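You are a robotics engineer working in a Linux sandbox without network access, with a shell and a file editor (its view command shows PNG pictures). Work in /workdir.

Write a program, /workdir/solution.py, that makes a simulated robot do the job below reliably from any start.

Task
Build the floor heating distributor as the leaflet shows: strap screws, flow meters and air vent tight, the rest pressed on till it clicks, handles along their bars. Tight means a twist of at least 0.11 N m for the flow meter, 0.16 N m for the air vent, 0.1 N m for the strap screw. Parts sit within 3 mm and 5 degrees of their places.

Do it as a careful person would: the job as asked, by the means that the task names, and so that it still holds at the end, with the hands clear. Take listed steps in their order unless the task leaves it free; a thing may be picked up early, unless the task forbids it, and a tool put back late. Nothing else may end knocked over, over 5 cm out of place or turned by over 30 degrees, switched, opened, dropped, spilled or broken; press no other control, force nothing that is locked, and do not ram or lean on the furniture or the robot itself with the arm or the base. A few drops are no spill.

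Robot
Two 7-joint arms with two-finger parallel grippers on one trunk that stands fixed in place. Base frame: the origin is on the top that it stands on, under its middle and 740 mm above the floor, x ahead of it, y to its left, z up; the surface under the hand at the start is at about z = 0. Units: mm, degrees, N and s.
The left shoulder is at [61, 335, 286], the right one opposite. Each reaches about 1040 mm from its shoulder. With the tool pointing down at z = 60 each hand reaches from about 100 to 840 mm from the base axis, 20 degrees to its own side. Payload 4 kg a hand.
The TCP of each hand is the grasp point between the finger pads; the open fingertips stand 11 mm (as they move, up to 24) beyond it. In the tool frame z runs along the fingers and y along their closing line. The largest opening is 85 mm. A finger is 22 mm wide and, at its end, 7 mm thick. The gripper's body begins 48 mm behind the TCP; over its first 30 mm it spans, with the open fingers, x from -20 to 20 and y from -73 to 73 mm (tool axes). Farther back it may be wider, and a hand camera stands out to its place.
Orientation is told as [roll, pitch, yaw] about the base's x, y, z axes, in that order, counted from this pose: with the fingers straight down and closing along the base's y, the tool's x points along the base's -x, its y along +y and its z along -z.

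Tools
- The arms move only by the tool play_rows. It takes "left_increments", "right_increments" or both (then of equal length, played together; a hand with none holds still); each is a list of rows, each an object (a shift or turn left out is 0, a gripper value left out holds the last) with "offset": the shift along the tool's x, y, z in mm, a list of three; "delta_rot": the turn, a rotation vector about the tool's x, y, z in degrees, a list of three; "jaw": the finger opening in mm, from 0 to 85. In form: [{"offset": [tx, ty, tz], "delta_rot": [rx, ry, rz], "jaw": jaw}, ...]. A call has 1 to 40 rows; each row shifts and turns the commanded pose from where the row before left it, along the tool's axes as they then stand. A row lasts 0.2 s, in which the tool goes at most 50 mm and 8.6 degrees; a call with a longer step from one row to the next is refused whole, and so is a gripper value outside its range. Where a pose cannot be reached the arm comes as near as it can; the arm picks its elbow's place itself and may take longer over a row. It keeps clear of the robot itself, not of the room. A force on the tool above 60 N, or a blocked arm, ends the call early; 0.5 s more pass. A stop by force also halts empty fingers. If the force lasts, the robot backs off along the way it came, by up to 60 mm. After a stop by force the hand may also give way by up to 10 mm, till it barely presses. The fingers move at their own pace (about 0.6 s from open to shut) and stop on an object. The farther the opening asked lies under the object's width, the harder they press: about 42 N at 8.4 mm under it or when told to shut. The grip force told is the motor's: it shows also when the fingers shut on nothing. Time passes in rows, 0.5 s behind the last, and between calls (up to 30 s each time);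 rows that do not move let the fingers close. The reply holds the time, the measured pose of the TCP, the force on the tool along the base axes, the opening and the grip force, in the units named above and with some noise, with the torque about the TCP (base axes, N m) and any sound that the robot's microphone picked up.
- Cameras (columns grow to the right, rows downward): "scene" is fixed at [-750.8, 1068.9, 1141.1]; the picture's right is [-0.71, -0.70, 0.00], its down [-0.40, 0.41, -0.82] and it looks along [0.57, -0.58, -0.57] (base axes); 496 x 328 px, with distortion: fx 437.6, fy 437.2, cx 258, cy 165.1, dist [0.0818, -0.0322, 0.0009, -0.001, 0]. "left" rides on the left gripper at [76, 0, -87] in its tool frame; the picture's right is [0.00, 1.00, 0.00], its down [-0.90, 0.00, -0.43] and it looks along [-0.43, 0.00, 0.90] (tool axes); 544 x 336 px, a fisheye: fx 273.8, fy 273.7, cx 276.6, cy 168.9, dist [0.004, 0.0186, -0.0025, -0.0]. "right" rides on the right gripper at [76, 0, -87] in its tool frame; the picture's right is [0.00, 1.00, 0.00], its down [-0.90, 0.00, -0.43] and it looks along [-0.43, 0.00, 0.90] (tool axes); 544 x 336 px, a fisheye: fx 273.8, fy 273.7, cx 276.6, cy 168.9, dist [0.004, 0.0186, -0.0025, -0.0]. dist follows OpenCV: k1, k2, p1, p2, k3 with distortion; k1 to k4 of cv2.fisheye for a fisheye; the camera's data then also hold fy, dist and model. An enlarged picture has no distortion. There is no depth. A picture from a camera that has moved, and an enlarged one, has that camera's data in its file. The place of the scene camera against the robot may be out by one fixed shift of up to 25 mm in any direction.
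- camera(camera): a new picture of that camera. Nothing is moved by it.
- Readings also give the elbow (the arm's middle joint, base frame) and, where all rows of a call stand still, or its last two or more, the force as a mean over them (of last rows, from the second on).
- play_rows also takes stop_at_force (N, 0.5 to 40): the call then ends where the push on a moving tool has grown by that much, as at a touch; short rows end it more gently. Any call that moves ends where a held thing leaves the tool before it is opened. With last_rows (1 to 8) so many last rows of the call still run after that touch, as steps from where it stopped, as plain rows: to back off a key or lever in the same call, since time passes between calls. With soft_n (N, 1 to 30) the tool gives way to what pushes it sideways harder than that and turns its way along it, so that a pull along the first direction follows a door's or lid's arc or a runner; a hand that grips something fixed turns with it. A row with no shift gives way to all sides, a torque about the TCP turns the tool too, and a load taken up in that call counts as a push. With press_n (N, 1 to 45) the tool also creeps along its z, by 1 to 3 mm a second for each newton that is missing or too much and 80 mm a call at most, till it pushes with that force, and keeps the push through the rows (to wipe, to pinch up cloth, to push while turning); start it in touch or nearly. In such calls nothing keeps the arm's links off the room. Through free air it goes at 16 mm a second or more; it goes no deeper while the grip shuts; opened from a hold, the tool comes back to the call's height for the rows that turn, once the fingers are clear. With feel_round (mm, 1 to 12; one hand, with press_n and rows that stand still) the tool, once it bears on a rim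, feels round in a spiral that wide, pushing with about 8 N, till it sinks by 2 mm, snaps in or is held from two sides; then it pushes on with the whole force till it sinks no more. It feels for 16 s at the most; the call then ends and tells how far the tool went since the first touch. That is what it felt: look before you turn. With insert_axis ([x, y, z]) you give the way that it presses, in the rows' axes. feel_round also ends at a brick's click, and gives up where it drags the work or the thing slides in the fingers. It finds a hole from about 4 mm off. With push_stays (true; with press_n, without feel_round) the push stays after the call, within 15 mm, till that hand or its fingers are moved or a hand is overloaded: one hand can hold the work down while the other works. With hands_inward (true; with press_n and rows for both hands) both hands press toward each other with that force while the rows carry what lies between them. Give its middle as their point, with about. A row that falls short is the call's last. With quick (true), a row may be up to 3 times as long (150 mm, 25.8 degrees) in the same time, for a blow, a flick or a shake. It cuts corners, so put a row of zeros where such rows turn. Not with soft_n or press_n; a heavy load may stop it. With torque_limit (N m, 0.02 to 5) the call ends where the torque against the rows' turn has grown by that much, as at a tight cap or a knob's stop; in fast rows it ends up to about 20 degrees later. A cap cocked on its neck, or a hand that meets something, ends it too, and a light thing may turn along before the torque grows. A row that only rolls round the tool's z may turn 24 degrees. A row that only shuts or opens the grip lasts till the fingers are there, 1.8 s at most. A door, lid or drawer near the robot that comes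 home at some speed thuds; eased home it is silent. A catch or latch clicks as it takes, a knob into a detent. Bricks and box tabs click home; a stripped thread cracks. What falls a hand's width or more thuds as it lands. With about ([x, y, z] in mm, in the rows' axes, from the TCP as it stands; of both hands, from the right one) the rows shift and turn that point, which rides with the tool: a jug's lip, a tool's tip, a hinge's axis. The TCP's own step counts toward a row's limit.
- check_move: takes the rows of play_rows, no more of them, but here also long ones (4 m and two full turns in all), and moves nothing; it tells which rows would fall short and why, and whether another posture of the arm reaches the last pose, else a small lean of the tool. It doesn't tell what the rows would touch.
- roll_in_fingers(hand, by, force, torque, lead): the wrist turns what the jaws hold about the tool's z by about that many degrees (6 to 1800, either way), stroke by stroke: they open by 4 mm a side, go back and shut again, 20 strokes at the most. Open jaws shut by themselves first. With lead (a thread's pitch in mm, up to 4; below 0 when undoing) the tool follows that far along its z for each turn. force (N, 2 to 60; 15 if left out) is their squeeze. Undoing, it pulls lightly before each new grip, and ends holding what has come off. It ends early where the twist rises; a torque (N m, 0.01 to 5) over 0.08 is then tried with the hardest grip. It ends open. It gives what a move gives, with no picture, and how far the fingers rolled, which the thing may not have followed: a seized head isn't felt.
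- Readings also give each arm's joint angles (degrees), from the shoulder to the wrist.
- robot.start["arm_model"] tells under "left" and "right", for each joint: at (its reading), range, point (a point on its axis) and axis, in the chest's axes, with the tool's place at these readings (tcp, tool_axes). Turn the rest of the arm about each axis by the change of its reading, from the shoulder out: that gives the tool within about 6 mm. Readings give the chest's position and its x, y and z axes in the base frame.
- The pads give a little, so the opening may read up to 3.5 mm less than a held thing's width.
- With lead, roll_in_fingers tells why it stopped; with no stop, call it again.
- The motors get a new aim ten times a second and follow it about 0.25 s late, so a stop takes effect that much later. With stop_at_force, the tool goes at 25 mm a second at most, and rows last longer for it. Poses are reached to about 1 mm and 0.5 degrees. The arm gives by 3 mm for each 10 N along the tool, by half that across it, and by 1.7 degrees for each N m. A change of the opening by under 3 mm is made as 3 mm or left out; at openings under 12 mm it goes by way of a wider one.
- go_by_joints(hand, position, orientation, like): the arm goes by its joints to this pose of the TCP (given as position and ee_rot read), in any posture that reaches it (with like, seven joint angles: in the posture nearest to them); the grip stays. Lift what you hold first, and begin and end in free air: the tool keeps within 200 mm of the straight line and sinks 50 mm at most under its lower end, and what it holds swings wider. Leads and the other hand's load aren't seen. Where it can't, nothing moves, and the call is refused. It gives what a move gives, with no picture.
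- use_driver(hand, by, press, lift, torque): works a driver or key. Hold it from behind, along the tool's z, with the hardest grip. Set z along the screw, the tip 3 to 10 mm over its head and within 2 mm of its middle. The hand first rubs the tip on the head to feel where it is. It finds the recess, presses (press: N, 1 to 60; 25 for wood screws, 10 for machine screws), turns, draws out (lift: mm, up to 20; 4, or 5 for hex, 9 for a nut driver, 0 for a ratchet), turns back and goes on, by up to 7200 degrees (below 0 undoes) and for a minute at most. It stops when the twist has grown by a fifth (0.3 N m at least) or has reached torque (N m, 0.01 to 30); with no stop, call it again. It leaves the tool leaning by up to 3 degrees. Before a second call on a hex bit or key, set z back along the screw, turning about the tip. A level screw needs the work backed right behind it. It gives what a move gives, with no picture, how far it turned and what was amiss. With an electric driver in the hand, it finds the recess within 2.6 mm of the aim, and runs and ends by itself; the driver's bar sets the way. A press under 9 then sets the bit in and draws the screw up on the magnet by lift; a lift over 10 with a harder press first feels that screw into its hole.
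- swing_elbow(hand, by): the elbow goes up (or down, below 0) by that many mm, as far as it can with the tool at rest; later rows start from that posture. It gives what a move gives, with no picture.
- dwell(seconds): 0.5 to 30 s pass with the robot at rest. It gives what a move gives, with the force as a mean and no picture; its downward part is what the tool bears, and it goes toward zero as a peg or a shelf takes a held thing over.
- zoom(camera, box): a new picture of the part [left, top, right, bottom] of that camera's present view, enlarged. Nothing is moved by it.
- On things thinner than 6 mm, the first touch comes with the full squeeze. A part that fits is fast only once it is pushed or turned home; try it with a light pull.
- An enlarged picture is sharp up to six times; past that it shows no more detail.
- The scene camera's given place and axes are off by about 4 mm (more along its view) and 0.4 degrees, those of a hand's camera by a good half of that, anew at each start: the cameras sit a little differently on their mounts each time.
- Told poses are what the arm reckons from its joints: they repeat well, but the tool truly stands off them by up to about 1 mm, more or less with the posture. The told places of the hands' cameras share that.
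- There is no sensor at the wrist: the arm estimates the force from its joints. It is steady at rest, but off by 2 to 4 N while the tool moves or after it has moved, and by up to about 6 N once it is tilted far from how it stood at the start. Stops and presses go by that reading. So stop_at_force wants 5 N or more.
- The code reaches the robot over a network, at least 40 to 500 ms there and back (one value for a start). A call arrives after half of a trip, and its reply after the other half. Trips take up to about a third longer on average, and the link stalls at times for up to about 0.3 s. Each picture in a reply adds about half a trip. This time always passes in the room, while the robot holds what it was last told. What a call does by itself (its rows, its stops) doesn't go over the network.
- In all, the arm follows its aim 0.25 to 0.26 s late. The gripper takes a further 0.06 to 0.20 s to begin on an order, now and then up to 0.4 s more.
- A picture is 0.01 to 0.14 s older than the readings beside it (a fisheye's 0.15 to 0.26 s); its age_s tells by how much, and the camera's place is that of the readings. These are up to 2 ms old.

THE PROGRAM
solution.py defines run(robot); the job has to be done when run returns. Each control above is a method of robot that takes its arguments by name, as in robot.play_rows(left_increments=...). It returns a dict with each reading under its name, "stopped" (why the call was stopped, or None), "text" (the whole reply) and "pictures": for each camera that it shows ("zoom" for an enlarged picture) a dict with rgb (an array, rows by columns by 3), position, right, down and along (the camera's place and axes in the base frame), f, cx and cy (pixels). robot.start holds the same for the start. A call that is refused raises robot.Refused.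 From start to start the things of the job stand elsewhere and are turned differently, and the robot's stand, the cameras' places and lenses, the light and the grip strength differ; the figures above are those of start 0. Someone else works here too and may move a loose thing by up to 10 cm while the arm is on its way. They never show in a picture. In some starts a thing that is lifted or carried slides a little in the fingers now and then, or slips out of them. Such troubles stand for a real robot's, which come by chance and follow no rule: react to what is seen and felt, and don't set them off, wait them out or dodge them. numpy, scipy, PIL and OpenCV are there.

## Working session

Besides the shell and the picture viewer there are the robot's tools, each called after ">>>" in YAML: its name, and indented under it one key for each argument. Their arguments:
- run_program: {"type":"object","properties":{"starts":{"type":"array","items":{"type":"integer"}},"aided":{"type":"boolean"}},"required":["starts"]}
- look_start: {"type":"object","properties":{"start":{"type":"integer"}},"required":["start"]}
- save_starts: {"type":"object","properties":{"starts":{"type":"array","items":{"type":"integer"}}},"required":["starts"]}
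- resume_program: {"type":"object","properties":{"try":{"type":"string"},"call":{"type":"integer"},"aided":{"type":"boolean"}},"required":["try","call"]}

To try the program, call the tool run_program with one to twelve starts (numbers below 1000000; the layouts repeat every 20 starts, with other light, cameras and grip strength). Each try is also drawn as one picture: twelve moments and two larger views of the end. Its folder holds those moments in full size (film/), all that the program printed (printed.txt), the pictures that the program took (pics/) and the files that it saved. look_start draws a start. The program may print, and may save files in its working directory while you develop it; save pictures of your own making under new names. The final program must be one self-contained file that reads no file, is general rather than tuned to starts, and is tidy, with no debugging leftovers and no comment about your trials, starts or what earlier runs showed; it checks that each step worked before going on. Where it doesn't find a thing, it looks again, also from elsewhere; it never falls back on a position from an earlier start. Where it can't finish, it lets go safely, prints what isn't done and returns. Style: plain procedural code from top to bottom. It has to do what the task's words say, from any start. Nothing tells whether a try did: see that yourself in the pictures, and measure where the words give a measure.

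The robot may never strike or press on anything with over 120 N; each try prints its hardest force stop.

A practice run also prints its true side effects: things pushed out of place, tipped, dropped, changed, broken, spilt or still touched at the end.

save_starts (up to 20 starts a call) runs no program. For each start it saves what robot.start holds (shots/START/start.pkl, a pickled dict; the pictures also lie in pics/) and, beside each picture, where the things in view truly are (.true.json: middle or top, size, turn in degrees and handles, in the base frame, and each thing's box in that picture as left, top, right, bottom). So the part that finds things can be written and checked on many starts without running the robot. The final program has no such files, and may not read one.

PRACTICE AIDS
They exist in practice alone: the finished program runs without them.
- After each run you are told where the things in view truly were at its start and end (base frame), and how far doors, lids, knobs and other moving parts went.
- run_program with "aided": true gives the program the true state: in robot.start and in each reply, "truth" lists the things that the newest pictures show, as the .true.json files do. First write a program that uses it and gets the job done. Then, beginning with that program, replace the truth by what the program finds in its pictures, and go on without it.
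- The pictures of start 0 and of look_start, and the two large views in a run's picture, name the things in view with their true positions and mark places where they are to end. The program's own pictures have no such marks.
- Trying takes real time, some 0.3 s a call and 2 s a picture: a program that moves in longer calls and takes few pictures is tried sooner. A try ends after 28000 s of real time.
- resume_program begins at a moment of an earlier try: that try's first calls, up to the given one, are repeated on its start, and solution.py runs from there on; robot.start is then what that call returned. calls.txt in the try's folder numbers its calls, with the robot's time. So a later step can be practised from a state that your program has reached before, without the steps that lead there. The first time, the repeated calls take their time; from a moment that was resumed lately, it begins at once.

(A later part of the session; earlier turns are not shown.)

```bash
cd /workdir; cat src/g_plan.py
```

```text
# ---------------------------------------------------------------- planning how to take a part to its seat

def bar_pinches(top):
    return [((x, 0, 0), Y, 34, 15, 'fit') for x in (-10, -45)] + [((0, 0, top / 2 - 19.6), Z, top + 39.2, 11, 'any')]


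# Where a part can be pinched: the point between the pads, the closing line (None: any line across the axis), the
# width there, how far the fingertips go past the point, and the use: to fit the part, or with the pads' edge alone.
HANDLE_PINCHES = [((0, 0, 7), Y, 18, 5, 'fit'), ((-26, 0, 14), Y, 6, 5, 'edge'), ((0, 0, 14.7), X, 53, 4, 'any')]
PINCHES = {
    'flow bar': bar_pinches(26.5), 'return bar': bar_pinches(25),
    'strap': [((0, y, 12.8), X, 18, 2.2, 'fit' if abs(y) < 30 else 'any') for y in (-27, 27, -46, 46, -62, 62)] + [
        ((0, y, 12.8), Z, 4, 6, 'any') for y in (0, -45, 45)],
    'screw': [((0, 0, 17.5), None, 10.5, 4.4, 'fit'), ((0, 0, -3), None, 5, 2, 'edge'), ((0, 0, 10), Z, 20, 4, 'any'),
              ((0, 0, 1), None, 5, 6, 'any')],
    'flow meter': [((0, 0, 45), None, 15, 15, 'fit'), ((0, 0, 8), None, 25, 10, 'any'), ((0, 0, 30), Z, 61, 8, 'any')],
    'lock ring': [((0, 0, 7.5), None, 29, 5.5, 'fit'), ((0, 0, 7.5), Z, 15, 8, 'any')],
    'actuator': [((0, 0, 35), None, 40, 7, 'fit'), ((0, 0, 12), None, 40, 12, 'any'), ((0, 0, 26), Z, 52, 8, 'any')],
    'thermometer': [((0, 0, 19), None, 40, 7, 'fit'), ((0, 0, 13), Z, 26.5, 8, 'any')],
    'air vent': [((0, 0, 35), None, 32, 8, 'fit'), ((0, 0, 11), None, 32, 12, 'any'), ((0, 0, 26), Z, 53, 8, 'any')],
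    'cap': [((0, 0, 8), None, 14, 6, 'fit'), ((0, 0, 11), None, 14, 3, 'fit'), ((0, 0, -6), None, 14, 5, 'edge'),
            ((0, 0, 1), None, 14, 4, 'any')],
    'red handle': HANDLE_PINCHES, 'blue handle': HANDLE_PINCHES,
}
PITCHES = (0, 15, -15, 30, -30, 42, -42, 52, -52)
PAD = 11.0


def descent(hand, way):
    """A posture at the last of these poses from which the arm can come back along them to the first; or None."""
    if not 255 < np.linalg.norm(wrist_reach(hand, way[0])) < 715:
        return None
    poses = [pose for high, low in zip(way[::-1], way[-2::-1]) for pose in between(high, low)]
    for joints in itertools.islice(postures(hand, way[-1]), 3):
        track = rehearse(hand, joints, poses)
        if track and all(arms_clear(hand, q, parked_balls(OTHER[hand]), 28) for q in (joints, track[-1])):
            return joints
    return None


def awkwardness(hand, tool):
    """Grows as the arm has to fold up or stretch out, and as the wrist has to twist."""
    reach = wrist_reach(hand, tool)
    twist = abs(wrap(heading(tool[:3, 0]) - heading(reach)))
    return (max(0, 300 - np.linalg.norm(reach)) / 30 + max(0, np.linalg.norm(reach) - 560) / 60
            + twist / 400 + max(0, twist - 130) / 20)


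def pinch_poses(part):
    """Each way to pinch a part where it lies, and by how much the tool may be raised from there."""
    pose, axis = part['pose'], part['pose'][:3, 2]
    down = -axis if axis[2] > 0.94 else -Z
    for number, (point, line, width, depth, purpose) in enumerate(PINCHES[part['kind']]):
        if line is None and abs(axis[2]) > 0.9:
            lines = [unit(np.cross(axis, turn(Z, yaw)[:3, 0])) for yaw in range(0, 360, 15)]
        else:
            lines = [s * (unit(np.cross(axis, Z)) if line is None else pose[:3, :3] @ line) for s in (1, -1)]
        inward = unit(middle_of(part) - apply(pose, point)) * (purpose == 'edge')
        for closing, pitch in itertools.product(lines, [0] if purpose == 'edge' else PITCHES):
            if line is Z and abs(closing[2]) < 0.25 and LENGTHS[part['kind']] < 100:
                closing = unit(closing * [1, 1, 0])
            if abs(closing[2]) < 0.72 and inward[2] > -0.6:
                tool = frame(apply(pose, point) + (PAD - depth) * Z, down - closing * (down @ closing), closing)
                tool = tool @ turn(Y, pitch) @ shift(z=PAD - fingertip(width))
                spare = max((PAD - min(depth - 1.5, 2.5)) / np.abs(tool[2, :3]).max() - (PAD - depth), 2)
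                yield {'tool': tool, 'width': width, 'spare': spare, 'number': number, 'rough': False,
                       'cost': abs(pitch) / 12 + number / 10 + 3 * abs(closing[2]) + 2 * (inward @ tool[:3, 0] < 0),
                       'direct': purpose == 'fit' and angle_between(tool[:3, 2], -axis) < (16 if 'bar' in part['kind'] else 3)}


def rough_pinches(part):
    """Ways to take a part anyhow from above, which will do to get it out of a corner or a bad pose."""
    kind, pose, middle = part['kind'], part['pose'], middle_of(part)
    points = apply(pose, SKINS[kind])
    if 'bar' in kind:
        tips = [shift(*apply(pose, [-25, 0, 0]) - 17 * Z) @ turn(Z, heading(pose[:3, 0]) + yaw) for yaw in (0, 180)]
        points, spare = apply(pose, SKINS[kind][np.abs(SKINS[kind][:, 0] + 25) < 9]), 5
    else:
        tips = [shift(*middle[:2], points[:, 2].min() + 1) @ turn(Z, yaw) @ shift(offset)
                for yaw in range(0, 360, 15) for offset in (0, 5, -5, 9, -9)]
        spare = middle[2] - points[:, 2].min() - 3
    for tip in tips:
        local = apply(inverse(tip), points)
        across = local[np.abs(local[:, 0]) < PAD, 1]
        width, aside = float(np.ptp(across).round()) if len(across) else 99, np.linalg.norm(tip[:2, 3] - middle[:2])
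        for pitch in (0, 25, -25, 45, -45)[:(width < 70) * (5 if aside < 1 or 'bar' in kind else 1)]:
            edge = PAD * pitch / 45 * ('bar' not in kind)
            tool = tip @ shift(0, across.min() + np.ptp(across) / 2, (PAD - abs(edge)) * np.sin(np.radians(abs(pitch))))
            yield {'tool': tool @ DOWN @ turn(Y, pitch) @ shift(edge, 0, -fingertip(width)), 'width': width,
                   'spare': spare, 'number': -1, 'rough': True, 'direct': False,
                   'cost': 8 + aside / 6 + width / 30 + abs(pitch) / 12}


def pinch_options(part, others):
    """The pinches for which the gripper has room; tight ones cost more."""
    own, heights, poses = height_map([part]), height_map(others), [*pinch_poses(part), *rough_pinches(part)]
    for margin, slack, cost in ((6, 9, 0), (3, 5, 1.5), (1, 2.5, 4)):
        around = widened(heights, margin)
        both, cramped = np.maximum(around, own), []
        for pinch in poses:
            opening = min(round(pinch['width'] + 2 * slack), 85)
            lack = 0.8 - min(gap(both, apply(pinch['tool'], gripper_skin(opening))),
                             gap(around, apply(pinch['tool'], gripper_skin(round(pinch['width'])))))
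            if lack < pinch['spare']:
                yield {**pinch, 'tool': shift(z=max(lack, 0)) @ pinch['tool'], 'opening': opening,
                       'centred': inverse(pinch['tool']) @ part['pose'], 'cost': pinch['cost'] + cost + max(lack, 0) / 5}
            if lack > min(pinch['spare'], 2):
                cramped.append(pinch)
        poses = cramped


def place_of(seat):
    return seat['host']['part']['pose'] @ seat['local']


def plan_seating(hand, part, seat):
    """The turn about the seat's axis at which this hand can best set the part on it; or None."""
    tilt = angle_between(part['grasp'][:3, 2], -Z)
    if tilt > (4 if part['kind'] == 'strap' else 17):
        return None
    if 'maps' not in seat:
        heights = height_map([thing for thing in standing() if thing.get('seat') or thing['kind'] not in COUNTS])
        seat['maps'] = [widened(heights, margin) for margin in (6, 0)]
    place = shift(z=SEATING[part['kind']][0] * (part['kind'] in TIGHT)) @ place_of(seat)
    tools = {spin: place @ turn(Z, spin) @ inverse(part['grasp']) for spin in range(0, 360, SPINS[part['kind']])}
    for heights, spin in itertools.product(seat['maps'], sorted(tools, key=lambda s: awkwardness(hand, tools[s]))):
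        if (gap(heights, apply(tools[spin], gripper_skin(round(part['width'] + 8)))) > -2.5 * (tilt < 4)
                and descent(hand, [tools[spin], shift(z=80) @ tools[spin]]) is not None):
            return spin
    return None


def grippers_clear(giver_opening, taker_opening, relative):
    """Whether the taker can come to this pose in the giver's frame, and the giver back off, without touching."""
    for pose in [relative @ shift(z=-back) for back in (0, 15, 30, 60)] + [shift(z=back) @ relative for back in (20, 50)]:
        points = apply(pose, gripper_skin(round(taker_opening)))
        for p in finger_shape(round(giver_opening)) + PALM:
            if ((points @ p['planes'][:, :3].T + p['planes'][:, 3]).max(1) < 1.0).any():
                return False
    return True


def meeting_spots(part):
    """Where the hands may meet, best first: low beside the plate, where a part that slips is found again."""
    plate = things_of('plate')[0]['pose']
    spots = [apply(plate, [x, side * y, 125]) for x in (10, 70) for y in (335, 395) for side in (1, -1)]
    spots.sort(key=lambda spot: np.linalg.norm(spot - middle_of(part)) + 2 * abs(spot[1]))
    return spots[:4] + [(340, 0, 240), (390, 0, 280)]


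def meeting(giver, part, hold):
    """Where the giver's tool goes for a handover, and the postures of both arms; or None."""
    taker, relative, heights = OTHER[giver], part['grasp'] @ hold, airspace()
    apart = SIDE[giver] * (relative[:3, 2] - Z)
    up = -(relative[:3, 2] + Z) + 0.05 * X
    local = frame(apply(relative, [0, 0, 20]) / 2, up - unit(apart) * (up @ unit(apart)), apart)
    points = [apply(pose @ shift(z=-back), gripper_skin(85)) for pose in (np.eye(4), relative) for back in (0, 130)]
    points = np.concatenate(points + [apply(part['grasp'], SKINS[part['kind']])])
    for spot, yaw in itertools.product(meeting_spots(part), (0, 25, -25)):
        tool = shift(*spot) @ turn(Z, yaw) @ inverse(local)
        far = tool @ relative @ shift(z=-130)
        if gap(heights, apply(tool, points)) < 8:
            continue
        first = next((q for q in itertools.islice(postures(giver, tool), 3)
                      if rehearse(giver, q, between(tool, tool @ shift(z=-130)))), None)
        second = next((q for q in itertools.islice(postures(taker, far), 3)
                       if rehearse(taker, q, between(far, tool @ relative))), None)
        if first is None or second is None:
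            continue
        near = follow(taker, second, tool @ relative, 8)
        if (near is not None and arms_clear(taker, second, skeleton(giver, first), 30)
                and arms_clear(giver, first, parked_balls(taker), 28) and arms_clear(taker, near, parked_balls(giver), 28)):
            return tool, first, second
    return None


def plan_handover(giver, part, seat):
    """How the other hand can take the part along its axis so as to fit it; or None."""
    if angle_between(part['grasp'][:3, 2], -Z) < 70:
        return None
    for (point, line, width, depth, purpose), sign in itertools.product(PINCHES[part['kind']], (1, -1)):
        closing = sign * (np.cross(Z, part['grasp'][1, :3] + 1e-3) if line is None else line)
        hold = frame(point + (fingertip(width) - depth) * Z, -Z, closing)
        if (purpose == 'fit'
                and all(grippers_clear(part['width'] + more, width + more, part['grasp'] @ hold) for more in (0, 12))
                and plan_seating(OTHER[giver], {**part, 'grasp': inverse(hold), 'width': width}, seat) is not None
                and (place := meeting(giver, part, hold))):
            return {'hold': hold, 'width': width, 'meeting': place}
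    return None


def plan_pick(part, seat, others):
    """The best hand and pinch for a part: one that leads to its seat if there is any; or None."""
    options = [{**option, 'hand': hand} for option in pinch_options(part, others) for hand in HANDS]
    for option in options:
        option['cost'] += awkwardness(option['hand'], option['tool']) + sum(
            2 + 5 * (miss(tool, option['tool']) < 12) for hand, tool in part.get('tried', []) if hand == option['hand'])
    best, heights = None, airspace()
    for option in sorted(options, key=lambda o: o['cost']):
        if best and (seat is None or option['cost'] > best['cost'] + 4):
            break
        hand, held = option['hand'], {**part, 'grasp': inverse(option['tool']) @ part['pose'], 'width': option['width']}
        leads_on = option['direct'] or angle_between(held['grasp'][:3, 2], -Z) >= 70 and not option['rough']
        ways = (way_out(heights, option['tool'], gripper_skin(option['opening']), spare) for spare in (0, 40))
        if (leads_on or not best) and all(descent(hand, way) is not None for way in ways):
            if seat and leads_on and (plan_seating(hand, held, seat) is not None if option['direct'] else plan_handover(hand, held, seat)):
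                return {**option, 'leads on': True}
            best = best or {**option, 'leads on': False}
    return best


def plan_spot(hand, part):
    """A pose of the tool that lays the held part on a free spot, where both hands can reach it if that can be."""
    hanging = DOWN @ part['grasp']
    hanging, up = shift(*-hanging[:3, 3]) @ hanging, hanging[:3, :3] @ resting_up(part['kind'], part['up'], 3)
    heights, plate = widened(height_map(standing()), 22), things_of('plate')[0]['pose'][:2, 3]
    spots = np.array([spot for spot in itertools.product(range(120, 680, 20), range(-760, 760, 20)) if on_table(spot, 60)])
    reaches = np.linalg.norm(spots[:, None] - [[60, 335], [60, -335]], axis=2)
    costs = (np.linalg.norm(spots - tool_of(hand)[:2, 3], axis=1) + 8 * np.maximum(290 - reaches, 0).sum(1)
             + 3 * np.maximum(reaches - 600, 0).sum(1) + 8 * np.maximum(60 - (np.abs(spots - plate) - [95, 170]).max(1), 0))
    costs += 300 * (widened(heights, 60)[tuple((spots - MAP_CORNER).T)] > 60)
    costs += sum(400 * (np.linalg.norm(spots - spot, axis=1) < 70) for spot in part.get('spots', []))
    points = gripper_skin(round(min(part['width'] + 10, 85)))
    for most in (54, 30, 0):
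        turns = [rested(part['kind'], turn(Z, yaw) @ tipped(up, Z, most) @ hanging) for yaw in range(0, 360, 30)]
        if apply(turns[0] @ inverse(part['grasp']), points)[:, 2].min() < -3 and most:
            continue
        for spot in spots[np.argsort(costs)]:
            poses = [shift(*spot) @ pose for pose in turns]
            poses = [pose for pose in poses if gap(heights, apply(pose, SKINS[part['kind']][::3]) * [1, 1, 0]) == 0]
            for tool in sorted((pose @ inverse(part['grasp']) for pose in poses), key=lambda t: awkwardness(hand, t)):
                lack = 0.5 - gap(heights, apply(tool, points))
                if lack < (12 if most else 40) and descent(hand, [tool, shift(z=110) @ tool]) is not None:
                    part.setdefault('spots', []).append(spot)
                    return shift(z=max(lack, 0)) @ tool
    raise Trouble(f'there is no free spot for the {part["kind"]}')
```

```bash
cd /workdir; cat src/i_fit.py src/z_run.py
```

```text
# ---------------------------------------------------------------- fitting a part

# How far above its final place a part comes to rest before it is pressed or screwed home, and from how far above
# that it cannot miss its seat any more.
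SEATING = {'flow bar': (0, 4), 'return bar': (0, 4), 'strap': (0, 1.1), 'screw': (6.2, 2.7), 'flow meter': (5.8, 1.8),
           'lock ring': (2, 2), 'actuator': (1.2, 2), 'thermometer': (5.6, 1.8), 'air vent': (5.6, 1.8), 'cap': (2.2, 2.5),
           'red handle': (1.5, 3.5), 'blue handle': (1.5, 3.5)}
# The twist that counts as tight, and how high above the part's foot the fingertips work when it is home.
TIGHT = {'screw': (0.1, 17.6), 'flow meter': (0.11, 33), 'air vent': (0.16, 30)}
UNLATCHED = ('flow bar', 'return bar', 'strap')


def leaflet_seats(plate):
    """The leaflet's steps in their order: each part's kind, the seat of what carries it, and its pose on that."""
    def seats(kind, hosts, poses):
        return [{'kind': kind, 'host': host, 'local': pose} for host in hosts for pose in poses]

    base = [{'part': plate}]
    flow = seats('flow bar', base, [shift(52, 0, 59.5) @ turn(Z, -90)])
    back = seats('return bar', base, [shift(-52, 0, 59.5) @ turn(Z, -90)])
    straps = seats('strap', base, [shift(0, y, 64.9) @ turn(Z, 90) for y in (-92, 92)])
    meters = seats('flow meter', flow, [shift(x, 0, 16.3) for x in (-50, 0, 50)])
    vent = seats('air vent', flow, [shift(128, 0, 16.1)])
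    bars = sorted(flow + back, key=lambda seat: min(
        [abs(middle_of(bar)[1] - plate['pose'][1, 3]) for bar in things_of(seat['kind'])], default=999))
    return (bars + straps + seats('screw', straps, [shift(z=-1.4)]) + meters + seats('lock ring', meters, [shift(z=12.5)])
            + seats('actuator', back, [shift(x, 0, 16.1) for x in (-50, 0, 50)])
            + seats('thermometer', back, [shift(128, 0, 15.3)]) + vent + seats('cap', vent, [shift(z=46.2)])
            + seats('blue handle', back, [shift(-142, 0, 25)]) + seats('red handle', flow, [shift(-142, 0, 25)]))


def press(hand, force, aside=np.zeros(3), **options):
    """Pushes straight down for a while, shifting aside or feeling round if told to; returns the tool's height."""
    shares = np.zeros(4) if options else np.minimum(np.arange(1, 15) / 6, 1)
    reply = play(hand, [STATE['aim'][hand] @ shift(*aside * share) for share in shares], press_n=force,
                 insert_axis=(-tool_of(hand)[2, :3]).tolist(), **options)
    tool = tool_of(hand)
    for _ in range(5):
        STATE['aim'][hand] = shift(z=-0.3 * max(reply[hand + '_ft_force'][2] - 3, 0)) @ tool
        reply = play(hand, [tool] * 2)
        if reply[hand + '_ft_force'][2] < 8:
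            break
    return tool[2, 3]


def look_at_seat(hand, seat):
    """From just above a seat, measures where the thing that carries it is."""
    host, part = seat['host']['part'], STATE['held'][hand]
    held_pose(hand)
    spots = [[x, 0, 0] for x in (-92, 92)] if 'bar' in part['kind'] else [[0, 0, 10]]
    views = [behind(snap(hand, apply(place_of(seat), spot), 190 if host['kind'] == 'plate' else 120),
                    standing(but=host) + [part]) for spot in spots]
    keep_case('t', views, host, hand=hand)  #dev
    pose, edges = fit(views, SHAPES[host['kind']], host['pose'], (0, 1), (2.5, 1.5, 1), count=1200)
    log('  host', host['kind'], (pose - host['pose'])[:2, 3].round(1), round(edges, 2), quiet=True); draw('t_' + part['kind'], views[0], [part, {**host, 'pose': pose}])  #dev
    if edges > 0.25 and miss(pose, host['pose']) < 4:
        host['pose'] = pose


def hook_on(hand, place, side):
    """Hooks a strap's nearer leg over one bar and swings the other down; returns the pose that it is to end in."""
    grasp = STATE['held'][hand]['grasp']
    near = np.sign(apply(inverse(grasp), 20 * Z)[1])
    outward, toe = np.sign(side @ place[:3, 0]), shift(y=near * 69.7)

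    def tool(out, along, up, tilt):
        return place @ shift(outward * out, near * along, up) @ toe @ turn(X, -near * tilt) @ inverse(grasp @ toe)

    move(hand, tool(1.6, 3.5, 16, 5), within=0.8)
    if feel_way(hand, tool(1.6, 3.5, 3, 5), 5) > 3:
        raise Trouble('the strap did not go onto its seat')
    play(hand, between(STATE['aim'][hand], tool(1.6, -5, 3, 5), 0.7), stop_at_force=11)
    along = near * apply(inverse(place) @ held_pose(hand), toe[:3, 3])[1] - 69.7
    log('  hook', round(along, 1), STATE['reading'][hand + '_ft_force'], (inverse(place) @ held_pose(hand) @ toe)[:3, 3].round(1))  #dev
    along = float(np.clip(along, -3.5, 1))
    play(hand, [tool(0.9, along + 0.1, 3, tilt) for tilt in (5, 4, 3, 2)] + [tool(0.3, along + 0.3, 3, tilt) for tilt in (1, 0)])
    return tool(0.1, along + 0.7, 0, 0)


def peck(hand, goal, toward, engaged):
    """Lifts a screw a little and sets it down again, round about, till it drops into its thread."""
    for k in range(12):
        aside = shift(*(0.9 if k < 6 else 1.6) * turn(Z, heading(toward) + 60 * k + 30 * (k > 5))[:3, 0]) @ goal
        play(hand, [shift(z=tool_of(hand)[2, 3] + 1.5 - goal[2, 3]) @ aside] * 2)
        left = feel_way(hand, shift(z=-3) @ aside, 5) - 3
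        log('  peck', k, round(heading(toward)), (tool_of(hand) - goal)[:3, 3].round(1), quiet=True)  #dev
        if left < engaged:
            break
    return left


def set_on(hand, seat, spin):
    """Lowers the held part onto its seat, feeling for it where need be; a push fit is pushed in at once."""
    part = STATE['held'][hand]
    kind, (proud, engaged) = part['kind'], SEATING[part['kind']]
    come_over(use(hand), shift(z=proud) @ place_of(seat) @ turn(Z, spin) @ inverse(part['grasp']))
    planned = part['grasp']
    if not check_hold(hand):
        give_up_hold(part)
    if miss(planned, part['grasp']) > 2.5 and plan_seating(hand, part, seat) != spin:
        return
    look_at_seat(hand, seat)
    goal = shift(z=proud) @ place_of(seat) @ turn(Z, spin) @ inverse(part['grasp'])
    if kind == 'strap':
        goal = hook_on(hand, place_of(seat) @ turn(Z, spin), (place_of(seat) - seat['host']['part']['pose'])[:3, 3])
    else:
        above = 8 - gap(widened(height_map(standing()), 4), apply(goal, load_skin(hand)))
        move(hand, shift(z=max(above, 0)) @ goal, within=0.8)
    snaps = STATE['snaps']
    left = feel_way(hand, shift(z=-3) @ goal, 5, 18) - 3
    log('  down', kind, (tool_of(hand) - goal)[:3, 3].round(1))  #dev
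    if left > engaged and kind == 'screw':
        left = peck(hand, goal, (place_of(seat['host']) - place_of(seat))[:3, 3], engaged)
    elif left > engaged:
        left = press(hand, 10 if kind in UNLATCHED else 7, feel_round=2 if kind == 'strap' else 4) - goal[2, 3]
        log('  felt', kind, (tool_of(hand) - goal)[:3, 3].round(1))  #dev
    if left > engaged and 'bar' in kind:
        left = press(hand, 10, aside=apply(inverse(tool_of(hand)), goal[:3, 3]) * Y) - goal[2, 3]
        log('  centred', kind, (tool_of(hand) - goal)[:3, 3].round(1))  #dev
    if left > engaged + 1.2 or not grips(hand, part['width']):
        back_out(hand, airspace())
        if not (grips(hand, part['width']) and remeasure_hold(hand, see_hold(hand, hand))):
            give_up_hold(part)
        raise Trouble(f'the {kind} did not go onto its seat')
    if kind not in TIGHT and kind not in UNLATCHED:
        press(hand, 28)
        log('  pushed', kind, (tool_of(hand) - goal)[:3, 3].round(1))  #dev
    let_go(hand, 8)
    part.update(seat=seat, pose=place_of(seat) @ turn(Z, spin))
    seat.update(part=part, hand=hand, tool=goal, snaps=snaps)


def upright_tool(hand, seat):
    """The tool pointing down along the seat's axis, turned as it is, with its middle on the seat."""
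    return frame(place_of(seat)[:3, 3], -place_of(seat)[:3, 2], tool_of(hand)[:3, 1])


def touch_top(hand, seat, force=0):
    """Feels the top of a seated part with the fingertips, and may press it; returns how far it stands proud."""
    part, tool = seat['part'], upright_tool(hand, seat)
    opening = 21 if part['kind'] == 'lock ring' else 0
    tool = shift(z=-gap(height_map([part]), apply(tool, gripper_skin(opening)))) @ tool
    clear = shift(z=SEATING[part['kind']][0] + 7) @ tool
    move(hand, shift(z=clear[2, 3] - tool_of(hand)[2, 3]) @ STATE['aim'][hand])
    move(hand, clear, jaw=opening)
    set_jaws(hand, opening)
    proud = feel_way(hand, shift(z=-4) @ tool, 5, 20) - 4
    if force and proud > -3:
        proud = press(hand, force) - tool[2, 3]
    move(hand, clear)
    log('  top', part['kind'], round(proud, 1), 'force', force, 'snapped', STATE['snaps'] > seat['snaps'], quiet=True)  #dev
    return proud


def press_home(hand, seat):
    """Presses a part from above unless it has clicked already; returns how far it stands proud in the end."""
    for force in (36 * (seat['kind'] in UNLATCHED or STATE['snaps'] == seat['snaps']), 45, 45):
        proud = touch_top(hand, seat, force)
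        seat['slack'] = seat['kind'] not in UNLATCHED and STATE['snaps'] == seat['snaps']
        if proud < -3.5 or proud < 1.4 and not seat['slack']:
            break
    return proud


def roll_tight(hand, seat, level):
    """Rolls a part with the tool at this level till the twist stops it twice running; returns whether it does."""
    stopped = False
    for _ in range(12):
        tool = upright_tool(hand, seat)
        move(hand, shift(z=level - tool[2, 3]) @ tool, within=0.4)
        z0 = tool_of(hand)[2, 3]  #dev
        reply = call('roll_in_fingers', hand=hand, by=200 if stopped else 720, force=30, lead=0.05,
                     torque=1.5 * TIGHT[seat['kind']][0])
        log('  roll', round(z0 - level, 1), (tool_of(hand) - shift(z=level - tool[2, 3]) @ tool)[:3, 3].round(1), round(angle_between(tool_of(hand)[:3, 2], -Z), 1), opening_of(hand), quiet=True)  #dev
        STATE['aim'][hand] = tool_of(hand)
        again, stopped = stopped, 'torque asked for' in reply['text'] or 'too hard' in reply['text']
        if again and stopped and (abs(reply.get('fingers rolled', 0)) < 25 or 'too hard' in reply['text']):
            return True
        if 'nothing' in reply['text']:
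            break
    return False


def screw_home(hand, seat):
    """Screws a part in with the fingers; returns how far it stands proud in the end."""
    kind, width = seat['kind'], PINCHES[seat['kind']][0][2]
    for attempt in range(4):
        tool = shift(z=TIGHT[kind][1] + fingertip(width)) @ upright_tool(hand, seat)
        set_jaws(hand, width + 8)
        move(hand, tool, 10, within=0.8)
        level = tool[2, 3]
        if kind == 'screw':
            level += feel_way(hand, shift(z=-4) @ tool, 5) - 4 + 0.7 - 0.2 * attempt
            log('  floor', round(level - tool[2, 3], 1), quiet=True)  #dev
        seat['slack'] = not roll_tight(hand, seat, level)
        proud = touch_top(hand, seat)
        if proud < -2 or proud > 13 or proud < 1.6 and not seat['slack']:
            break
    return proud


# ---------------------------------------------------------------- the job

def loose_parts(*kinds):
    return [thing for thing in standing() if thing['kind'] in (kinds or COUNTS) and not thing.get('seat')]


def distance(a, b):
    """The gap between two things."""
    a, b = (apply(thing['pose'], SKINS[thing['kind']][::4]) for thing in (a, b))
    return cKDTree(a).query(b)[0].min()


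def in_the_way(part, seat):
    """A loose part that lies where this one is to go, or that could not be taken any more once it is there."""
    fitted = {'kind': seat['kind'], 'pose': place_of(seat)}
    widely = [{**fitted, 'pose': shift(x, y) @ fitted['pose']} for x in (-3, 3) for y in (-3, 3)]
    for other in loose_parts():
        rest_of = [thing for thing in standing(but=other) if thing is not part]
        apart = distance(other, fitted)
        if other is not part and (apart < 15 or apart < 90 and not plan_pick(other, None, rest_of + widely)):
            if plan_pick(other, None, standing(but=other)):
                return other
    return None


def choose(seat):
    """The part to pick up next: one for the seat, or one that has to be moved aside first."""
    kind = seat['kind']
    while STATE['lost']:
        search(*STATE['lost'].pop())
    if not loose_parts(kind):
        search(kind)
    parts = sorted(loose_parts(kind), key=lambda part: np.linalg.norm(middle_of(part) - place_of(seat)[:3, 3]))
    for part in parts:
        if plan_pick(part, None, standing(but=part)):
            return in_the_way(part, seat) or part
    neighbours = sorted(loose_parts(), key=lambda other: distance(other, parts[0]))[1:]
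    return next((other for other in neighbours if distance(other, parts[0]) < 60
                 and plan_pick(other, None, standing(but=other))), parts[0])


def make_fast(seat):
    """Screws or presses home the part that has been set on a seat; one that will not go counts as loose again."""
    hand = use(seat['hand'])
    if np.linalg.norm((tool_of(hand) - seat['tool'])[:3, 3]) > 25:
        come_over(hand, seat['tool'])
    proud = (screw_home if seat['kind'] in TIGHT else press_home)(hand, seat)
    gone = proud < (-2 if seat['kind'] == 'screw' else -3.5)
    seat['done'] = not gone and proud < 1.6
    if not seat['done']:
        part = seat.pop('part')
        part['seat'] = None
        if gone:
            forget(part)
        raise Trouble(f'the {seat["kind"]} is not home')


def advance(seat):
    """Does the next thing that brings a part nearer to being home on this seat."""
    hand = next((hand for hand in HANDS if STATE['held'][hand]), None)
    part = STATE['held'].get(hand)
    if seat.get('part'):
        make_fast(seat)
    elif part is None:
        part = choose(seat)
        pick(part, seat if part['kind'] == seat['kind'] else None)
    elif part['kind'] != seat['kind'] or part['rough'] or part['troubles'] > 2:
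        put_aside(hand)
    elif (spin := plan_seating(hand, part, seat)) is not None:
        set_on(hand, seat, spin)
    elif (plan := plan_handover(hand, part, seat)):
        hand_over(hand, plan)
    else:
        put_aside(hand)


def install(seat):
    """Fits one part, starting over from where things stand after each trouble."""
    STATE['troubles'] = 0
    for _ in range(90):
        try:
            advance(seat)
        except Trouble as trouble:
            print(f'{trouble}; trying again')
            log('trouble', trouble, quiet=True)  #dev
            STATE['troubles'] += 6 if 'was found' in str(trouble) else 1
            if STATE['troubles'] > 24:
                raise
            recover()
        if seat.get('done'):
            seat.pop('maps', None)
            log('done', seat['kind'], quiet=True)  #dev
            return
    raise Trouble(f'the {seat["kind"]} could not be brought to its seat')


def finish():
    """Lays down whatever is still held, and takes the hands away."""
    for step in [recover] + [functools.partial(action, hand) for action in (put_down_if_held, park) for hand in HANDS]:
        try:
            step()
        except Trouble as trouble:
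            print(trouble)


def put_down_if_held(hand):
    if STATE['held'][hand]:
        put_aside(hand)


def run(robot):
    seats = []
    try:
        wake(robot)
        seats = leaflet_seats(survey())
        for seat in seats:
            install(seat)
    except Trouble as trouble:
        print(f'stopping, since {trouble}')
    finish()
    left = [seat['kind'] for seat in seats if not seat.get('done') or seat['slack']] if seats else ['everything']
    print('not done: ' + ', '.join(left) if left else 'the distributor is built')
    log('end')  #dev
```

```bash
cd /workdir; cat src/e2_find.py src/e1_look.py
```

```text
# ---------------------------------------------------------------- finding things in pictures

COLOURS = ('red', 'brass', 'blue', 'steel', 'white', 'black', 'dull', 'ground', 'plate', 'wood', 'straight', 'slanted')


def above(values, level, width):
    return np.clip(0.5 + (values - level) / width, 0, 1)


def wood_colour(planes, free):
    """The colour of the table's wood all over a picture, carried across whatever else is in it."""
    small, free = planes[::8, ::8], free[::8, ::8] > 0
    warm = free & (np.abs(small[..., 1:] - [0.17, 0.29]) < [0.14, 0.11]).all(2)
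    overall = np.median(small[warm], axis=0) if warm.sum() > 300 else [np.median(small[..., 0]), 0.19, 0.29]
    wood = overall = np.float32(overall) + np.zeros_like(small)
    for _ in range(3):
        weight = (free * np.exp(-(((small - wood) / np.float32([0.6, 0.05, 0.06])) ** 2).sum(2)))[..., None]
        wood = cv2.GaussianBlur(weight * small + 0.02 * overall, (0, 0), 6)
        wood /= cv2.GaussianBlur(weight + 0.02, (0, 0), 6)[..., None]
    return cv2.resize(wood, planes.shape[1::-1])


def colour_maps(view):
    """At half size, from 0 to 255: how well each pixel agrees with each colour, and how edges run on the table."""
    if 'maps' not in view:
        planes = colour_planes(view['rgb'])
        light, reddish, yellowish = cv2.split(planes - wood_colour(planes, view['free']))
        red, brass = above(reddish, 0.22, 0.15), above(yellowish, 0.13, 0.12)
        blue = above(-yellowish, 0.35, 0.1) * above(-reddish, 0.12, 0.08)
        pale = above(-reddish, 0.06, 0.06) * above(-yellowish, 0.08, 0.08) * (1 - blue)
        ground = 1 - np.maximum.reduce([red, brass, blue, pale])
        gx, gy = gradients(view)
        edges = ((gx - 1j * gy) ** 2).sum(2) / ((gx * gx + gy * gy).sum(2) + 0.025 ** 2)
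        edges *= np.exp(2j * np.radians(heading(view['pose'][:3, 0])))
        maps = [red, brass, blue, pale, pale * above(light, 0, 0.4), pale * above(-light, 0.1, 0.4),
                pale * above(-light, -0.12, 0.25), ground, ground * above(-yellowish, 0.09, 0.08),
                ground * above(yellowish, -0.09, 0.08), 0.5 + edges.real / 2, 0.5 + edges.imag / 2]
        view['maps'] = np.dstack([cv2.pyrDown(np.uint8(255 * image)) for image in maps])
    return view['maps']


def colour_weights(shape, which, seen):
    """For an image of piece numbers: how much each pixel counts toward each colour; small patches count more."""
    colours = np.array([p['colour'] for p in shape] + ['any'])[which]
    masks = {colour: (colours == colour) & seen for colour in set(colours[seen]) - {'any'}}
    total = sum(np.sqrt(mask.sum()) for mask in masks.values())
    weights = {colour: 0.7 * mask / np.sqrt(mask.sum()) / total for colour, mask in masks.items()}
    rim = (cv2.dilate(np.uint8(which >= 0), np.ones((5, 5), np.uint8)) > 0) & (which < 0) & seen
    return {COLOURS.index(colour): w for colour, w in {**weights, 'ground': 0.3 * rim / max(rim.sum(), 1)}.items()}


def colour_score(view, kind, pose):
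    """How well a picture's colours agree with a thing at this pose, and the share of it that is in view."""
    pixels = project(view, apply(pose, corners_of(SHAPES[kind])))
    pitch = max(np.sqrt(cv2.contourArea(cv2.convexHull(np.float32(pixels))) / 350), 1)
    grid = np.dstack(np.meshgrid(*[np.arange(low - 3 * pitch, high + 3 * pitch, pitch)
                                   for low, high in zip(pixels.min(0), pixels.max(0))]))
    camera = inverse(pose) @ view['pose']
    rays = np.c_[(grid.reshape(-1, 2) - view['centre']) / view['f'], np.ones(grid.size // 2)] @ camera[:3, :3].T
    depth, which = cast(SHAPES[kind], camera[:3, 3], rays)
    points = apply(pose, camera[:3, 3] + rays * np.where(which < 0, depth.min(initial=999), depth)[:, None])
    which, seen = which.reshape(grid.shape[:2]), in_sight(view, points).reshape(grid.shape[:2])
    values = sample(colour_maps(view), grid / 2) / 255
    score = sum((weight * values[..., colour]).sum() for colour, weight in colour_weights(SHAPES[kind], which, seen).items())
    return score, (seen & (which >= 0)).sum() / max((which >= 0).sum(), 1)


@functools.cache
def pattern(kind, number, cell):
    """A resting thing seen from above: its level, and its pixels' weights for the colours and the edge directions."""
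    shape, pose = SHAPES[kind], rested(kind, RESTS[kind][number][0])
    half = int(np.linalg.norm(apply(pose, corners_of(shape))[:, :2], axis=1).max() / cell) + 4
    grid = cell * np.dstack(np.meshgrid(*[np.arange(-half, half + 1.0)] * 2)).reshape(-1, 2)
    starts = apply(inverse(pose), np.c_[grid, np.full(len(grid), 300)])
    depth, which = cast(shape, starts, np.tile(-pose[2, :3], (len(grid), 1)))
    weights = colour_weights(shape, which.reshape(2 * half + 1, -1), np.ones((2 * half + 1,) * 2, bool))
    points, way = outline(shape, apply(inverse(pose), [0, 0, 3000]), cell / 2)
    points, way = apply(pose, points), way @ pose[:3, :3].T
    edges = np.zeros((2 * half + 1,) * 2, complex)
    np.add.at(edges, tuple((points[:, 1::-1] / cell + half).round().astype(int).T),
              -(way[:, 0] + 1j * way[:, 1]) ** 2 / len(points))
    return np.median(300 - depth[which >= 0]), weights, edges


def mosaic(views, level, cell):
    """The views' maps laid side by side on a level (rows along y), and the place of the first cell."""
    spans = [on_plane(view, [[0, 0], [543, 0], [0, 543], [543, 543]], level)[:, :2] for view in views]
    spans = [np.clip([span.min(0), span.max(0)], [-130, -850], [800, 850]) // cell for span in spans]
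    first, last = np.min(spans, axis=(0, 1)), np.max(spans, axis=(0, 1))
    total = np.full((*np.int32(last - first)[::-1] + 1, len(COLOURS)), 1e-9, np.float32)
    total[..., :-2], total[..., -2:], weights = 1e-9 * 100, 1e-9 * 128, total[..., :1].copy()
    for view, (low, high) in zip(views, spans):
        x, y = np.meshgrid(*[cell * np.arange(a, b + 1) for a, b in zip(low, high)])
        pixels = np.float32(project(view, np.dstack([x, y, np.full(x.shape, level)])))
        weight = cv2.remap(view['free'], pixels, None, cv2.INTER_NEAREST) * np.exp(-((pixels - 272) ** 2).sum(2) / 1e4)
        blur = int(np.linalg.norm(pixels[0, 0] - pixels[0, min(1, len(x[0]) - 1)]) / 2 + 0.5) | 1
        window = tuple(slice(int(a), int(b) + 1) for a, b in zip(low - first, high - first))[::-1]
        total[window] += weight[..., None] * cv2.remap(cv2.blur(colour_maps(view), (min(blur, 9),) * 2), pixels / 2, None, 1)
        weights[window] += weight[..., None]
    total /= 255 * weights
    total[..., -2:] = 2 * total[..., -2:] - 1
    return total, first * cell


def on_table(spot, margin=0):
    """Whether a spot is on the top round the plate."""
    return all((np.abs(spot[:2] - apply(plate['pose'], [0, 0, 0])[:2]) < np.array([392, 604]) - margin).all()
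               for plate in things_of('plate'))


def ground_at(points):
    """The level of the table, the plate or a cradle's base under each point."""
    levels = np.zeros(len(points))
    for thing in things_of('plate', 'cradle'):
        corner = SHAPES[thing['kind']][0]['corners'].max(0)
        levels[(np.abs(apply(inverse(thing['pose']), points)[:, :2]) < corner[:2] - 1.5).all(1)] = corner[2]
    return levels


def rough_matches(views, kinds, rests):
    """Places and turns on the table at which the kinds' patterns match the views."""
    cell = float(np.interp(min(LENGTHS[kind] for kind in kinds), [20, 60, 200], [1.5, 2.5, 4]).round(1))
    cases = [(kind, number) for kind in kinds for number in range(len(RESTS[kind][:rests]))]
    matches = []
    for level in {round(pattern(*case, cell)[0] / 16) * 16 for case in cases}:
        maps, corner = mosaic(views, level, cell)
        size = [cv2.getOptimalDFTSize(n + int(max(LENGTHS[kind] for kind in kinds) / cell) + 12) for n in maps.shape[:2]]
        spectrum = functools.cache(lambda colour: scipy.fft.rfft2(maps[..., colour], size))
        for kind, number in cases:
            height, weights, edges = pattern(kind, number, cell)
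            if round(height / 16) * 16 != level:
                continue
            turned, period = RESTS[kind][number]
            share = 0.75 if kind == 'block' else 0.3
            best, best_yaw = np.zeros((2, *maps.shape[:2]), np.float32)
            for yaw in np.arange(0, max(period, 1), np.clip(400 * cell / LENGTHS[kind], 5, 20)):
                spin = cv2.getRotationMatrix2D((len(edges) // 2,) * 2, 180 - yaw, 1)
                spun = 1.6 * share * edges * np.exp(2j * np.radians(yaw))
                kernels = {**{colour: (1 - share) * w for colour, w in weights.items()}, -2: spun.real, -1: spun.imag}
                score = scipy.fft.irfft2(sum(spectrum(colour) * scipy.fft.rfft2(cv2.warpAffine(np.float32(k), spin, k.shape), size)
                                             for colour, k in kernels.items()), size)
                score = score[len(edges) // 2:, len(edges) // 2:][:len(best), :best.shape[1]]
                best_yaw[score > best] = yaw
                best = np.maximum(best, score)
            peaks = np.argwhere((best == cv2.dilate(best, np.ones((7, 7), np.uint8))) & (best > 0.45))
            peaks = [(peak, corner + cell * peak[::-1]) for peak in sorted(peaks, key=lambda p: -best[tuple(p)])[:300]]
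            matches += [{'kind': kind, 'rest': number, 'score': best[tuple(peak)],
                         'pose': rested(kind, turn(Z, best_yaw[tuple(peak)]) @ turned, *spot, *ground_at([[*spot, 0]]))}
                        for peak, spot in peaks if on_table(spot)][:12]
    return sorted(matches, key=lambda match: -match['score'])


def footprint(thing):
    return cv2.convexHull(np.float32(apply(thing['pose'], corners_of(SHAPES[thing['kind']]))[:, :2]))


def clash(a, b):
    """Whether two things would take up much the same place."""
    if np.linalg.norm(middle_of(a) - middle_of(b)) > (LENGTHS[a['kind']] + LENGTHS[b['kind']]) / 2:
        return False
    prints = footprint(a), footprint(b)
    return cv2.intersectConvexConvex(*prints)[0] > 0.45 * min(map(cv2.contourArea, prints))


def best_views(views, thing, count):
    """The views that show most of a thing, nearest to their middle."""
    corners = apply(thing['pose'], corners_of(SHAPES[thing['kind']]))
    merits = [(sample(view['free'], project(view, corners)) > 0).mean()
              - np.linalg.norm(project(view, middle_of(thing)) - 272) / 1500 for view in views]
    return [views[k] for k in np.argsort(merits)[::-1][:count] if merits[k] > max(merits) - 0.3]


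def likeness(views, kind, pose, edges):
    """From 0 to 1: how surely the views show this thing at this pose, given the score of its edges."""
    colours, shares = np.transpose([colour_score(view, kind, pose) for view in views])
    return edges ** 0.35 * (colours @ shares) / (shares.sum() + 1e-9) * min(1, shares.max() + 0.3)


def settled(part):
    """The nearest pose in which a part rests on the ground, with one end on the plate if it reaches over that."""
    kind, middle = part['kind'], middle_of(part)
    turned = shift(*-part['pose'][:3, 3]) @ part['pose']
    turned = tipped(turned[:3, :3] @ resting_up(kind, turned[2, :3]), Z) @ turned
    points = apply(turned, SKINS[kind] - MIDDLES[kind])
    across = np.r_[np.linalg.svd(points[:, :2], full_matrices=False)[2][1], 0]
    ground = ground_at(points + middle)
    heights = {lean: (ground - apply(turn(across, lean), points)[:, 2]).max() for lean in np.arange(-10, 10.1, 0.5)}
    lean = min(heights, key=lambda lean: heights[lean] + 0.02 * abs(lean)) if np.ptp(ground) else 0
    return shift(*middle[:2], heights[lean]) @ turn(across, lean) @ turned @ shift(*-MIDDLES[kind])


def lying(views, kind, pose):
    """The best fit near a pose: flat on the ground, unless a propped pose fits clearly better."""
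    shape = SHAPES[kind]
    flat = fit(views, shape, settled({'kind': kind, 'pose': pose}), (0, 1, 5), (5, 3, 2, 1))
    propped = max((fit(views, shape, guess, range(6), (6, 4, 2.5, 1.5, 1)) for guess in (pose, flat[0])),
                  key=lambda fitted: fitted[1])
    ends = MIDDLES[kind] + np.ptp(corners_of(shape), axis=0) / 2 * np.r_[np.eye(3), -np.eye(3)]
    differs = np.abs(apply(propped[0] - flat[0], ends)[:, 2]).max() > 2.5
    sunk = apply(propped[0], corners_of(shape))[:, 2].min() < -2.5 - LENGTHS[kind] / 40 * (LENGTHS[kind] > 100)
    log('  flat %.2f propped %.2f' % (flat[1], propped[1]), (apply(propped[0] - flat[0], MIDDLES[kind])).round(1), round(angle_between(propped[0][2, :3], flat[0][2, :3]), 1))  #dev
    return propped if differs and not sunk and propped[1] > flat[1] + 0.08 else flat


def refined(match, views):
    """A rough match fitted to the edges in the views that show it best."""
    kind, big = match['kind'], LENGTHS[match['kind']] > 100
    views = best_views(views, match, 4 if 'bar' in kind else 2)
    pose, edges = fit(views[:2], SHAPES[kind], match['pose'], range(6) if 'bar' in kind else (0, 1, 5),
                      (8, 5, 3, 1.5) if big else (4, 2.5, 1.5), count=300 if big else 150)
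    if big and kind in COUNTS and edges > 0.3:
        pose, edges = lying(views[:2], kind, pose)
    return {'kind': kind, 'pose': pose, 'score': likeness(views, kind, pose, edges) * 0.93 ** bool(match['rest'])}


def without(view, things):
    """The view with these things masked out, but for the plate's flat and what is of wood."""
    free = view['free'].copy()
    for thing in things:
        for p in SHAPES[thing['kind']]:
            corners = apply(thing['pose'], p['corners'])
            if p['colour'] not in ('plate', 'wood') and apply(inverse(view['pose']), corners)[:, 2].min() > 5:
                hull = cv2.convexHull(project(view, corners).round().astype(np.int32))
                cv2.fillConvexPoly(free, hull, 0)
                cv2.polylines(free, [hull], True, 0, 12 if thing['kind'] == 'leaflet' else 3)
    colour_maps(view)
    return {**view, 'free': free}


def behind(view, things):
    """The view for fitting a thing that these others may hide in part."""
    spans = [project(view, apply(thing['pose'], corners_of(SHAPES[thing['kind']]))) for thing in things]
    return {**view, 'screens': [(SHAPES[thing['kind']], thing['pose']) for thing, span in zip(things, spans)
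                                if span.min(0).max() < 544 and span.max(0).min() > 0]}


def identify(views, wanted, known=(), rests=None, least=0.45):
    """Up to the wanted number of each kind of thing that the views show besides the known ones."""
    views, found = [without(view, known) for view in views], []
    matches = rough_matches(views, list(wanted), rests)
    for _ in range(sum(wanted.values()) + 8):
        sure = [thing['kind'] for thing in found if thing['score'] > 0.68]
        first = next((m for m in matches if sure.count(m['kind']) < wanted[m['kind']]), None)
        if first is None:
            break
        rivals = [m for m in matches if m['score'] > first['score'] - 0.2 and clash(m, first)]
        tries = rivals[:4] + [{**m, 'pose': shift(*middle_of(m)) @ turn(Z, 180) @ shift(*-middle_of(m)) @ m['pose']}
                              for m in rivals[:2] if RESTS[m['kind']][m['rest']][1] == 360]
        best = max((refined(m, views) for m in tries), key=lambda thing: thing['score'])
        matches = [m for m in matches if not any(m is r for r in rivals) and not (best['score'] > 0.55 and clash(m, best))]
        found.append(best)
    kept = []
    for thing in sorted(found, key=lambda t: -t['score']):
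        if (thing['score'] > least and not any(clash(thing, other) for other in kept)
                and sum(other['kind'] == thing['kind'] for other in kept) < wanted[thing['kind']]):
            kept.append(thing)
    return kept


def calibrate(hand, views, plate):
    """Finds how a camera sits on its mount, and the plate, so that the plate's edges agree in all its views."""
    for reach in (5, 3, 2, 1.2, 0.8):
        for view in views:
            view['pose'] = view['told'] @ STATE['mount'][hand]
        found = [edge_search(view, SHAPES['plate'], plate['pose'], reach, 900) for view in views]
        slides = [twisted(plate['pose'], 0.1 * np.eye(6)[k]) for k in (0, 1, 5)]
        slopes = [10 * edge_slopes(view, f, slides + [twisted(view['pose'], -0.1 * step) for step in np.eye(6)])
                  for view, f in zip(views, found)]
        change = solve_edges(found, slopes, reach, np.r_[0.1, 0.1, 0.1, 1, 1, 1, 20, 20, 20])
        plate['pose'] = plate['pose'] @ shift(*change[:2]) @ turn(Z, change[2])
        STATE['mount'][hand] = STATE['mount'][hand] @ twisted(np.eye(4), change[3:])
    return edge_score(found)


def find_leaflet(views, plate):
    """The leaflet stands somewhere behind the plate and faces it."""
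    views = sorted(views, key=lambda view: np.linalg.norm(view['pose'][:2, 3] - apply(plate, [150, 0, 0])[:2]))[:3]
    fits = [fit(views, SHAPES['leaflet'], plate @ shift(x, y), (0, 1), (16, 8, 3), spread=(20, 10))
            for x in (175, 200, 225) for y in range(-60, 61, 12)]
    return {'kind': 'leaflet', 'pose': max(fits, key=lambda fitted: fitted[1])[0]}


def find_cradles(views, plate):
    """The bars' cradles stand off the two ends of the plate."""
    cradles = [{'kind': 'cradle', 'pose': plate @ shift(35, y)} for y in (-235, 235)]
    for cradle in cradles:
        cradle['pose'] = fit(best_views(views, cradle, 3), SHAPES['cradle'], cradle['pose'], (0, 1), (6, 3, 1.5))[0]
    return cradles


# ---------------------------------------------------------------- taking pictures

FISHEYE_F, FISHEYE_CENTRE, FISHEYE_SIZE = 273.8, np.array([276.6, 168.9]), np.array([544, 336])
TURNS = np.array([0, 45, -45, 90, -90, 135, -135])


def snap(hand, point, size):
    """An enlarged picture about that many mm wide round a point, with a mask of what the robot leaves free."""
    x, y, z = apply(inverse(tool_of(hand) @ CAMERA), point)
    centre = FISHEYE_CENTRE + FISHEYE_F * np.arctan2(np.hypot(x, y), z) * unit(np.array([x, y]))
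    half = min(FISHEYE_F * np.arctan(size / 2 / np.linalg.norm([x, y, z])), 160)
    centre = np.clip(centre, half, FISHEYE_SIZE - half)
    picture = call('zoom', camera=hand, box=np.r_[centre - half, centre + half].tolist())['pictures']['zoom']
    told = frame(picture['position'], picture['along'], picture['down'])
    view = {'hand': hand, 'told': told, 'pose': told @ STATE['mount'][hand], 'f': picture['f'],
            'centre': np.array([picture['cx'], picture['cy']]),
            'rgb': np.uint8(np.minimum(np.asarray(picture['rgb']) * STATE['gains'][hand] + 0.5, 255))}
    view['free'] = free_mask(view)
    view['grippers'] = [(round(opening_of(each)), tool_of(each)) for each in HANDS]
    view['openings'] = [opening_of(each) for each in HANDS]; view['truth'] = STATE['reading'].get('truth')  #dev
    return view


def between_fingers(view):
    """The view for a thing that is held: the grippers hide only what is behind them."""
    screens = [([{**p, 'planes': p['planes'] - [0, 0, 0, 0.8]} for p in finger_shape(opening) + PALM[:3]], tool)
               for opening, tool in view['grippers']]
    return {**view, 'free': np.pad(np.ones(np.subtract(view['free'].shape, 8), np.uint8), 4), 'screens': screens}


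def free_mask(view):
    """1 where neither the arms nor the grippers hide the scene."""
    mask = np.zeros(view['rgb'].shape[:2], np.uint8)
    to_camera = inverse(view['pose'])
    for hand in HANDS:
        tool = tool_of(hand)
        pieces = [apply(tool, p['corners']) for p in finger_shape(round(opening_of(hand))) + PALM]
        balls = skeleton(hand, joints_of(hand))[:20]
        pieces += [ball[:3] + ball[3] * unit(np.array(list(itertools.product((-1, 0, 1), repeat=3)))) for ball in balls]
        for corners in pieces + [p['corners'] for p in ROBOT_FEET]:
            if apply(to_camera, corners)[:, 2].min() > 5:
                cv2.fillConvexPoly(mask, cv2.convexHull(project(view, corners).round().astype(np.int32)), 1)
    mask[[0, -1]] = mask[:, [0, -1]] = 1
    return 1 - cv2.dilate(mask, np.ones((7, 7), np.uint8))


def sight_lines(hand, joints, targets):
    """The share of the targets that this arm's camera sees past the arms, the leaflet and what is fitted."""
    eye = (arm_pose(hand, joints)[0] @ CAMERA)[:3, 3]
    columns = [np.linspace([60, y, 0, 50], [60, y, 290, 50], 7) for y in (-330, 330)]
    balls = np.concatenate([skeleton(hand, joints)[:20], skeleton(OTHER[hand], joints_of(OTHER[hand]))] + columns)
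    rays = targets - eye
    share = np.clip((balls[:, :3] - eye) @ rays.T / (rays ** 2).sum(1), 0, 1)
    seen = (np.linalg.norm(eye + share[..., None] * rays - balls[:, None, :3], axis=2) > balls[:, 3:]).all(0)
    for thing in STATE['things']:
        if thing.get('seat') or thing['kind'] == 'leaflet':
            local = inverse(thing['pose'])
            seen &= ~hidden(SHAPES[thing['kind']], apply(local, targets), apply(local, eye))
    return seen.mean()


def things_of(*kinds):
    return [thing for thing in STATE['things'] if thing['kind'] in kinds]


def viewpoint(point, distance, yaw, tilt):
    """The tool's pose that has the point in the picture above the fingers, seen from a tilt off the vertical."""
    sight = shift(*point) @ turn(Z, yaw) @ turn(Y, tilt) @ turn(Z, -90) @ turn(X, 180) @ shift(z=-distance)
    return sight @ inverse(CAMERA @ turn(X, 10))


def look_at(hand, point, size, distance=500, tilts=(0, 20, -20), turns=TURNS):
    """Goes to where the camera best sees the ground round a point, and takes a picture."""
    heights, points = airspace() + 2, load_skin(hand)
    targets = point + size * np.array([(x * k, y * k, 0) for k in (0.38, 0.1) for x in (-1, 0, 1) for y in (-1, 0, 1)])
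    outward, choices = heading(point - [60, SIDE[hand] * 330, 0]), []
    for tilt, aside in itertools.product(tilts, turns):
        goal = viewpoint(point, distance, outward + aside, tilt)
        joints = next((q for q in itertools.islice(postures(hand, goal), 2)
                       if free_posture(hand, q, heights, points)), None)
        if joints is not None:
            choices.append((sight_lines(hand, joints, targets) - 0.002 * len(choices), goal, joints))
            if choices[-1][0] > 0.95:
                break
    for _, goal, joints in sorted(choices, key=lambda choice: -choice[0])[:3]:
        try:
            travel(hand, goal, joints)
        except Trouble:
            continue
        rest(hand, 1)
        return snap(hand, point, size)
    return None
```

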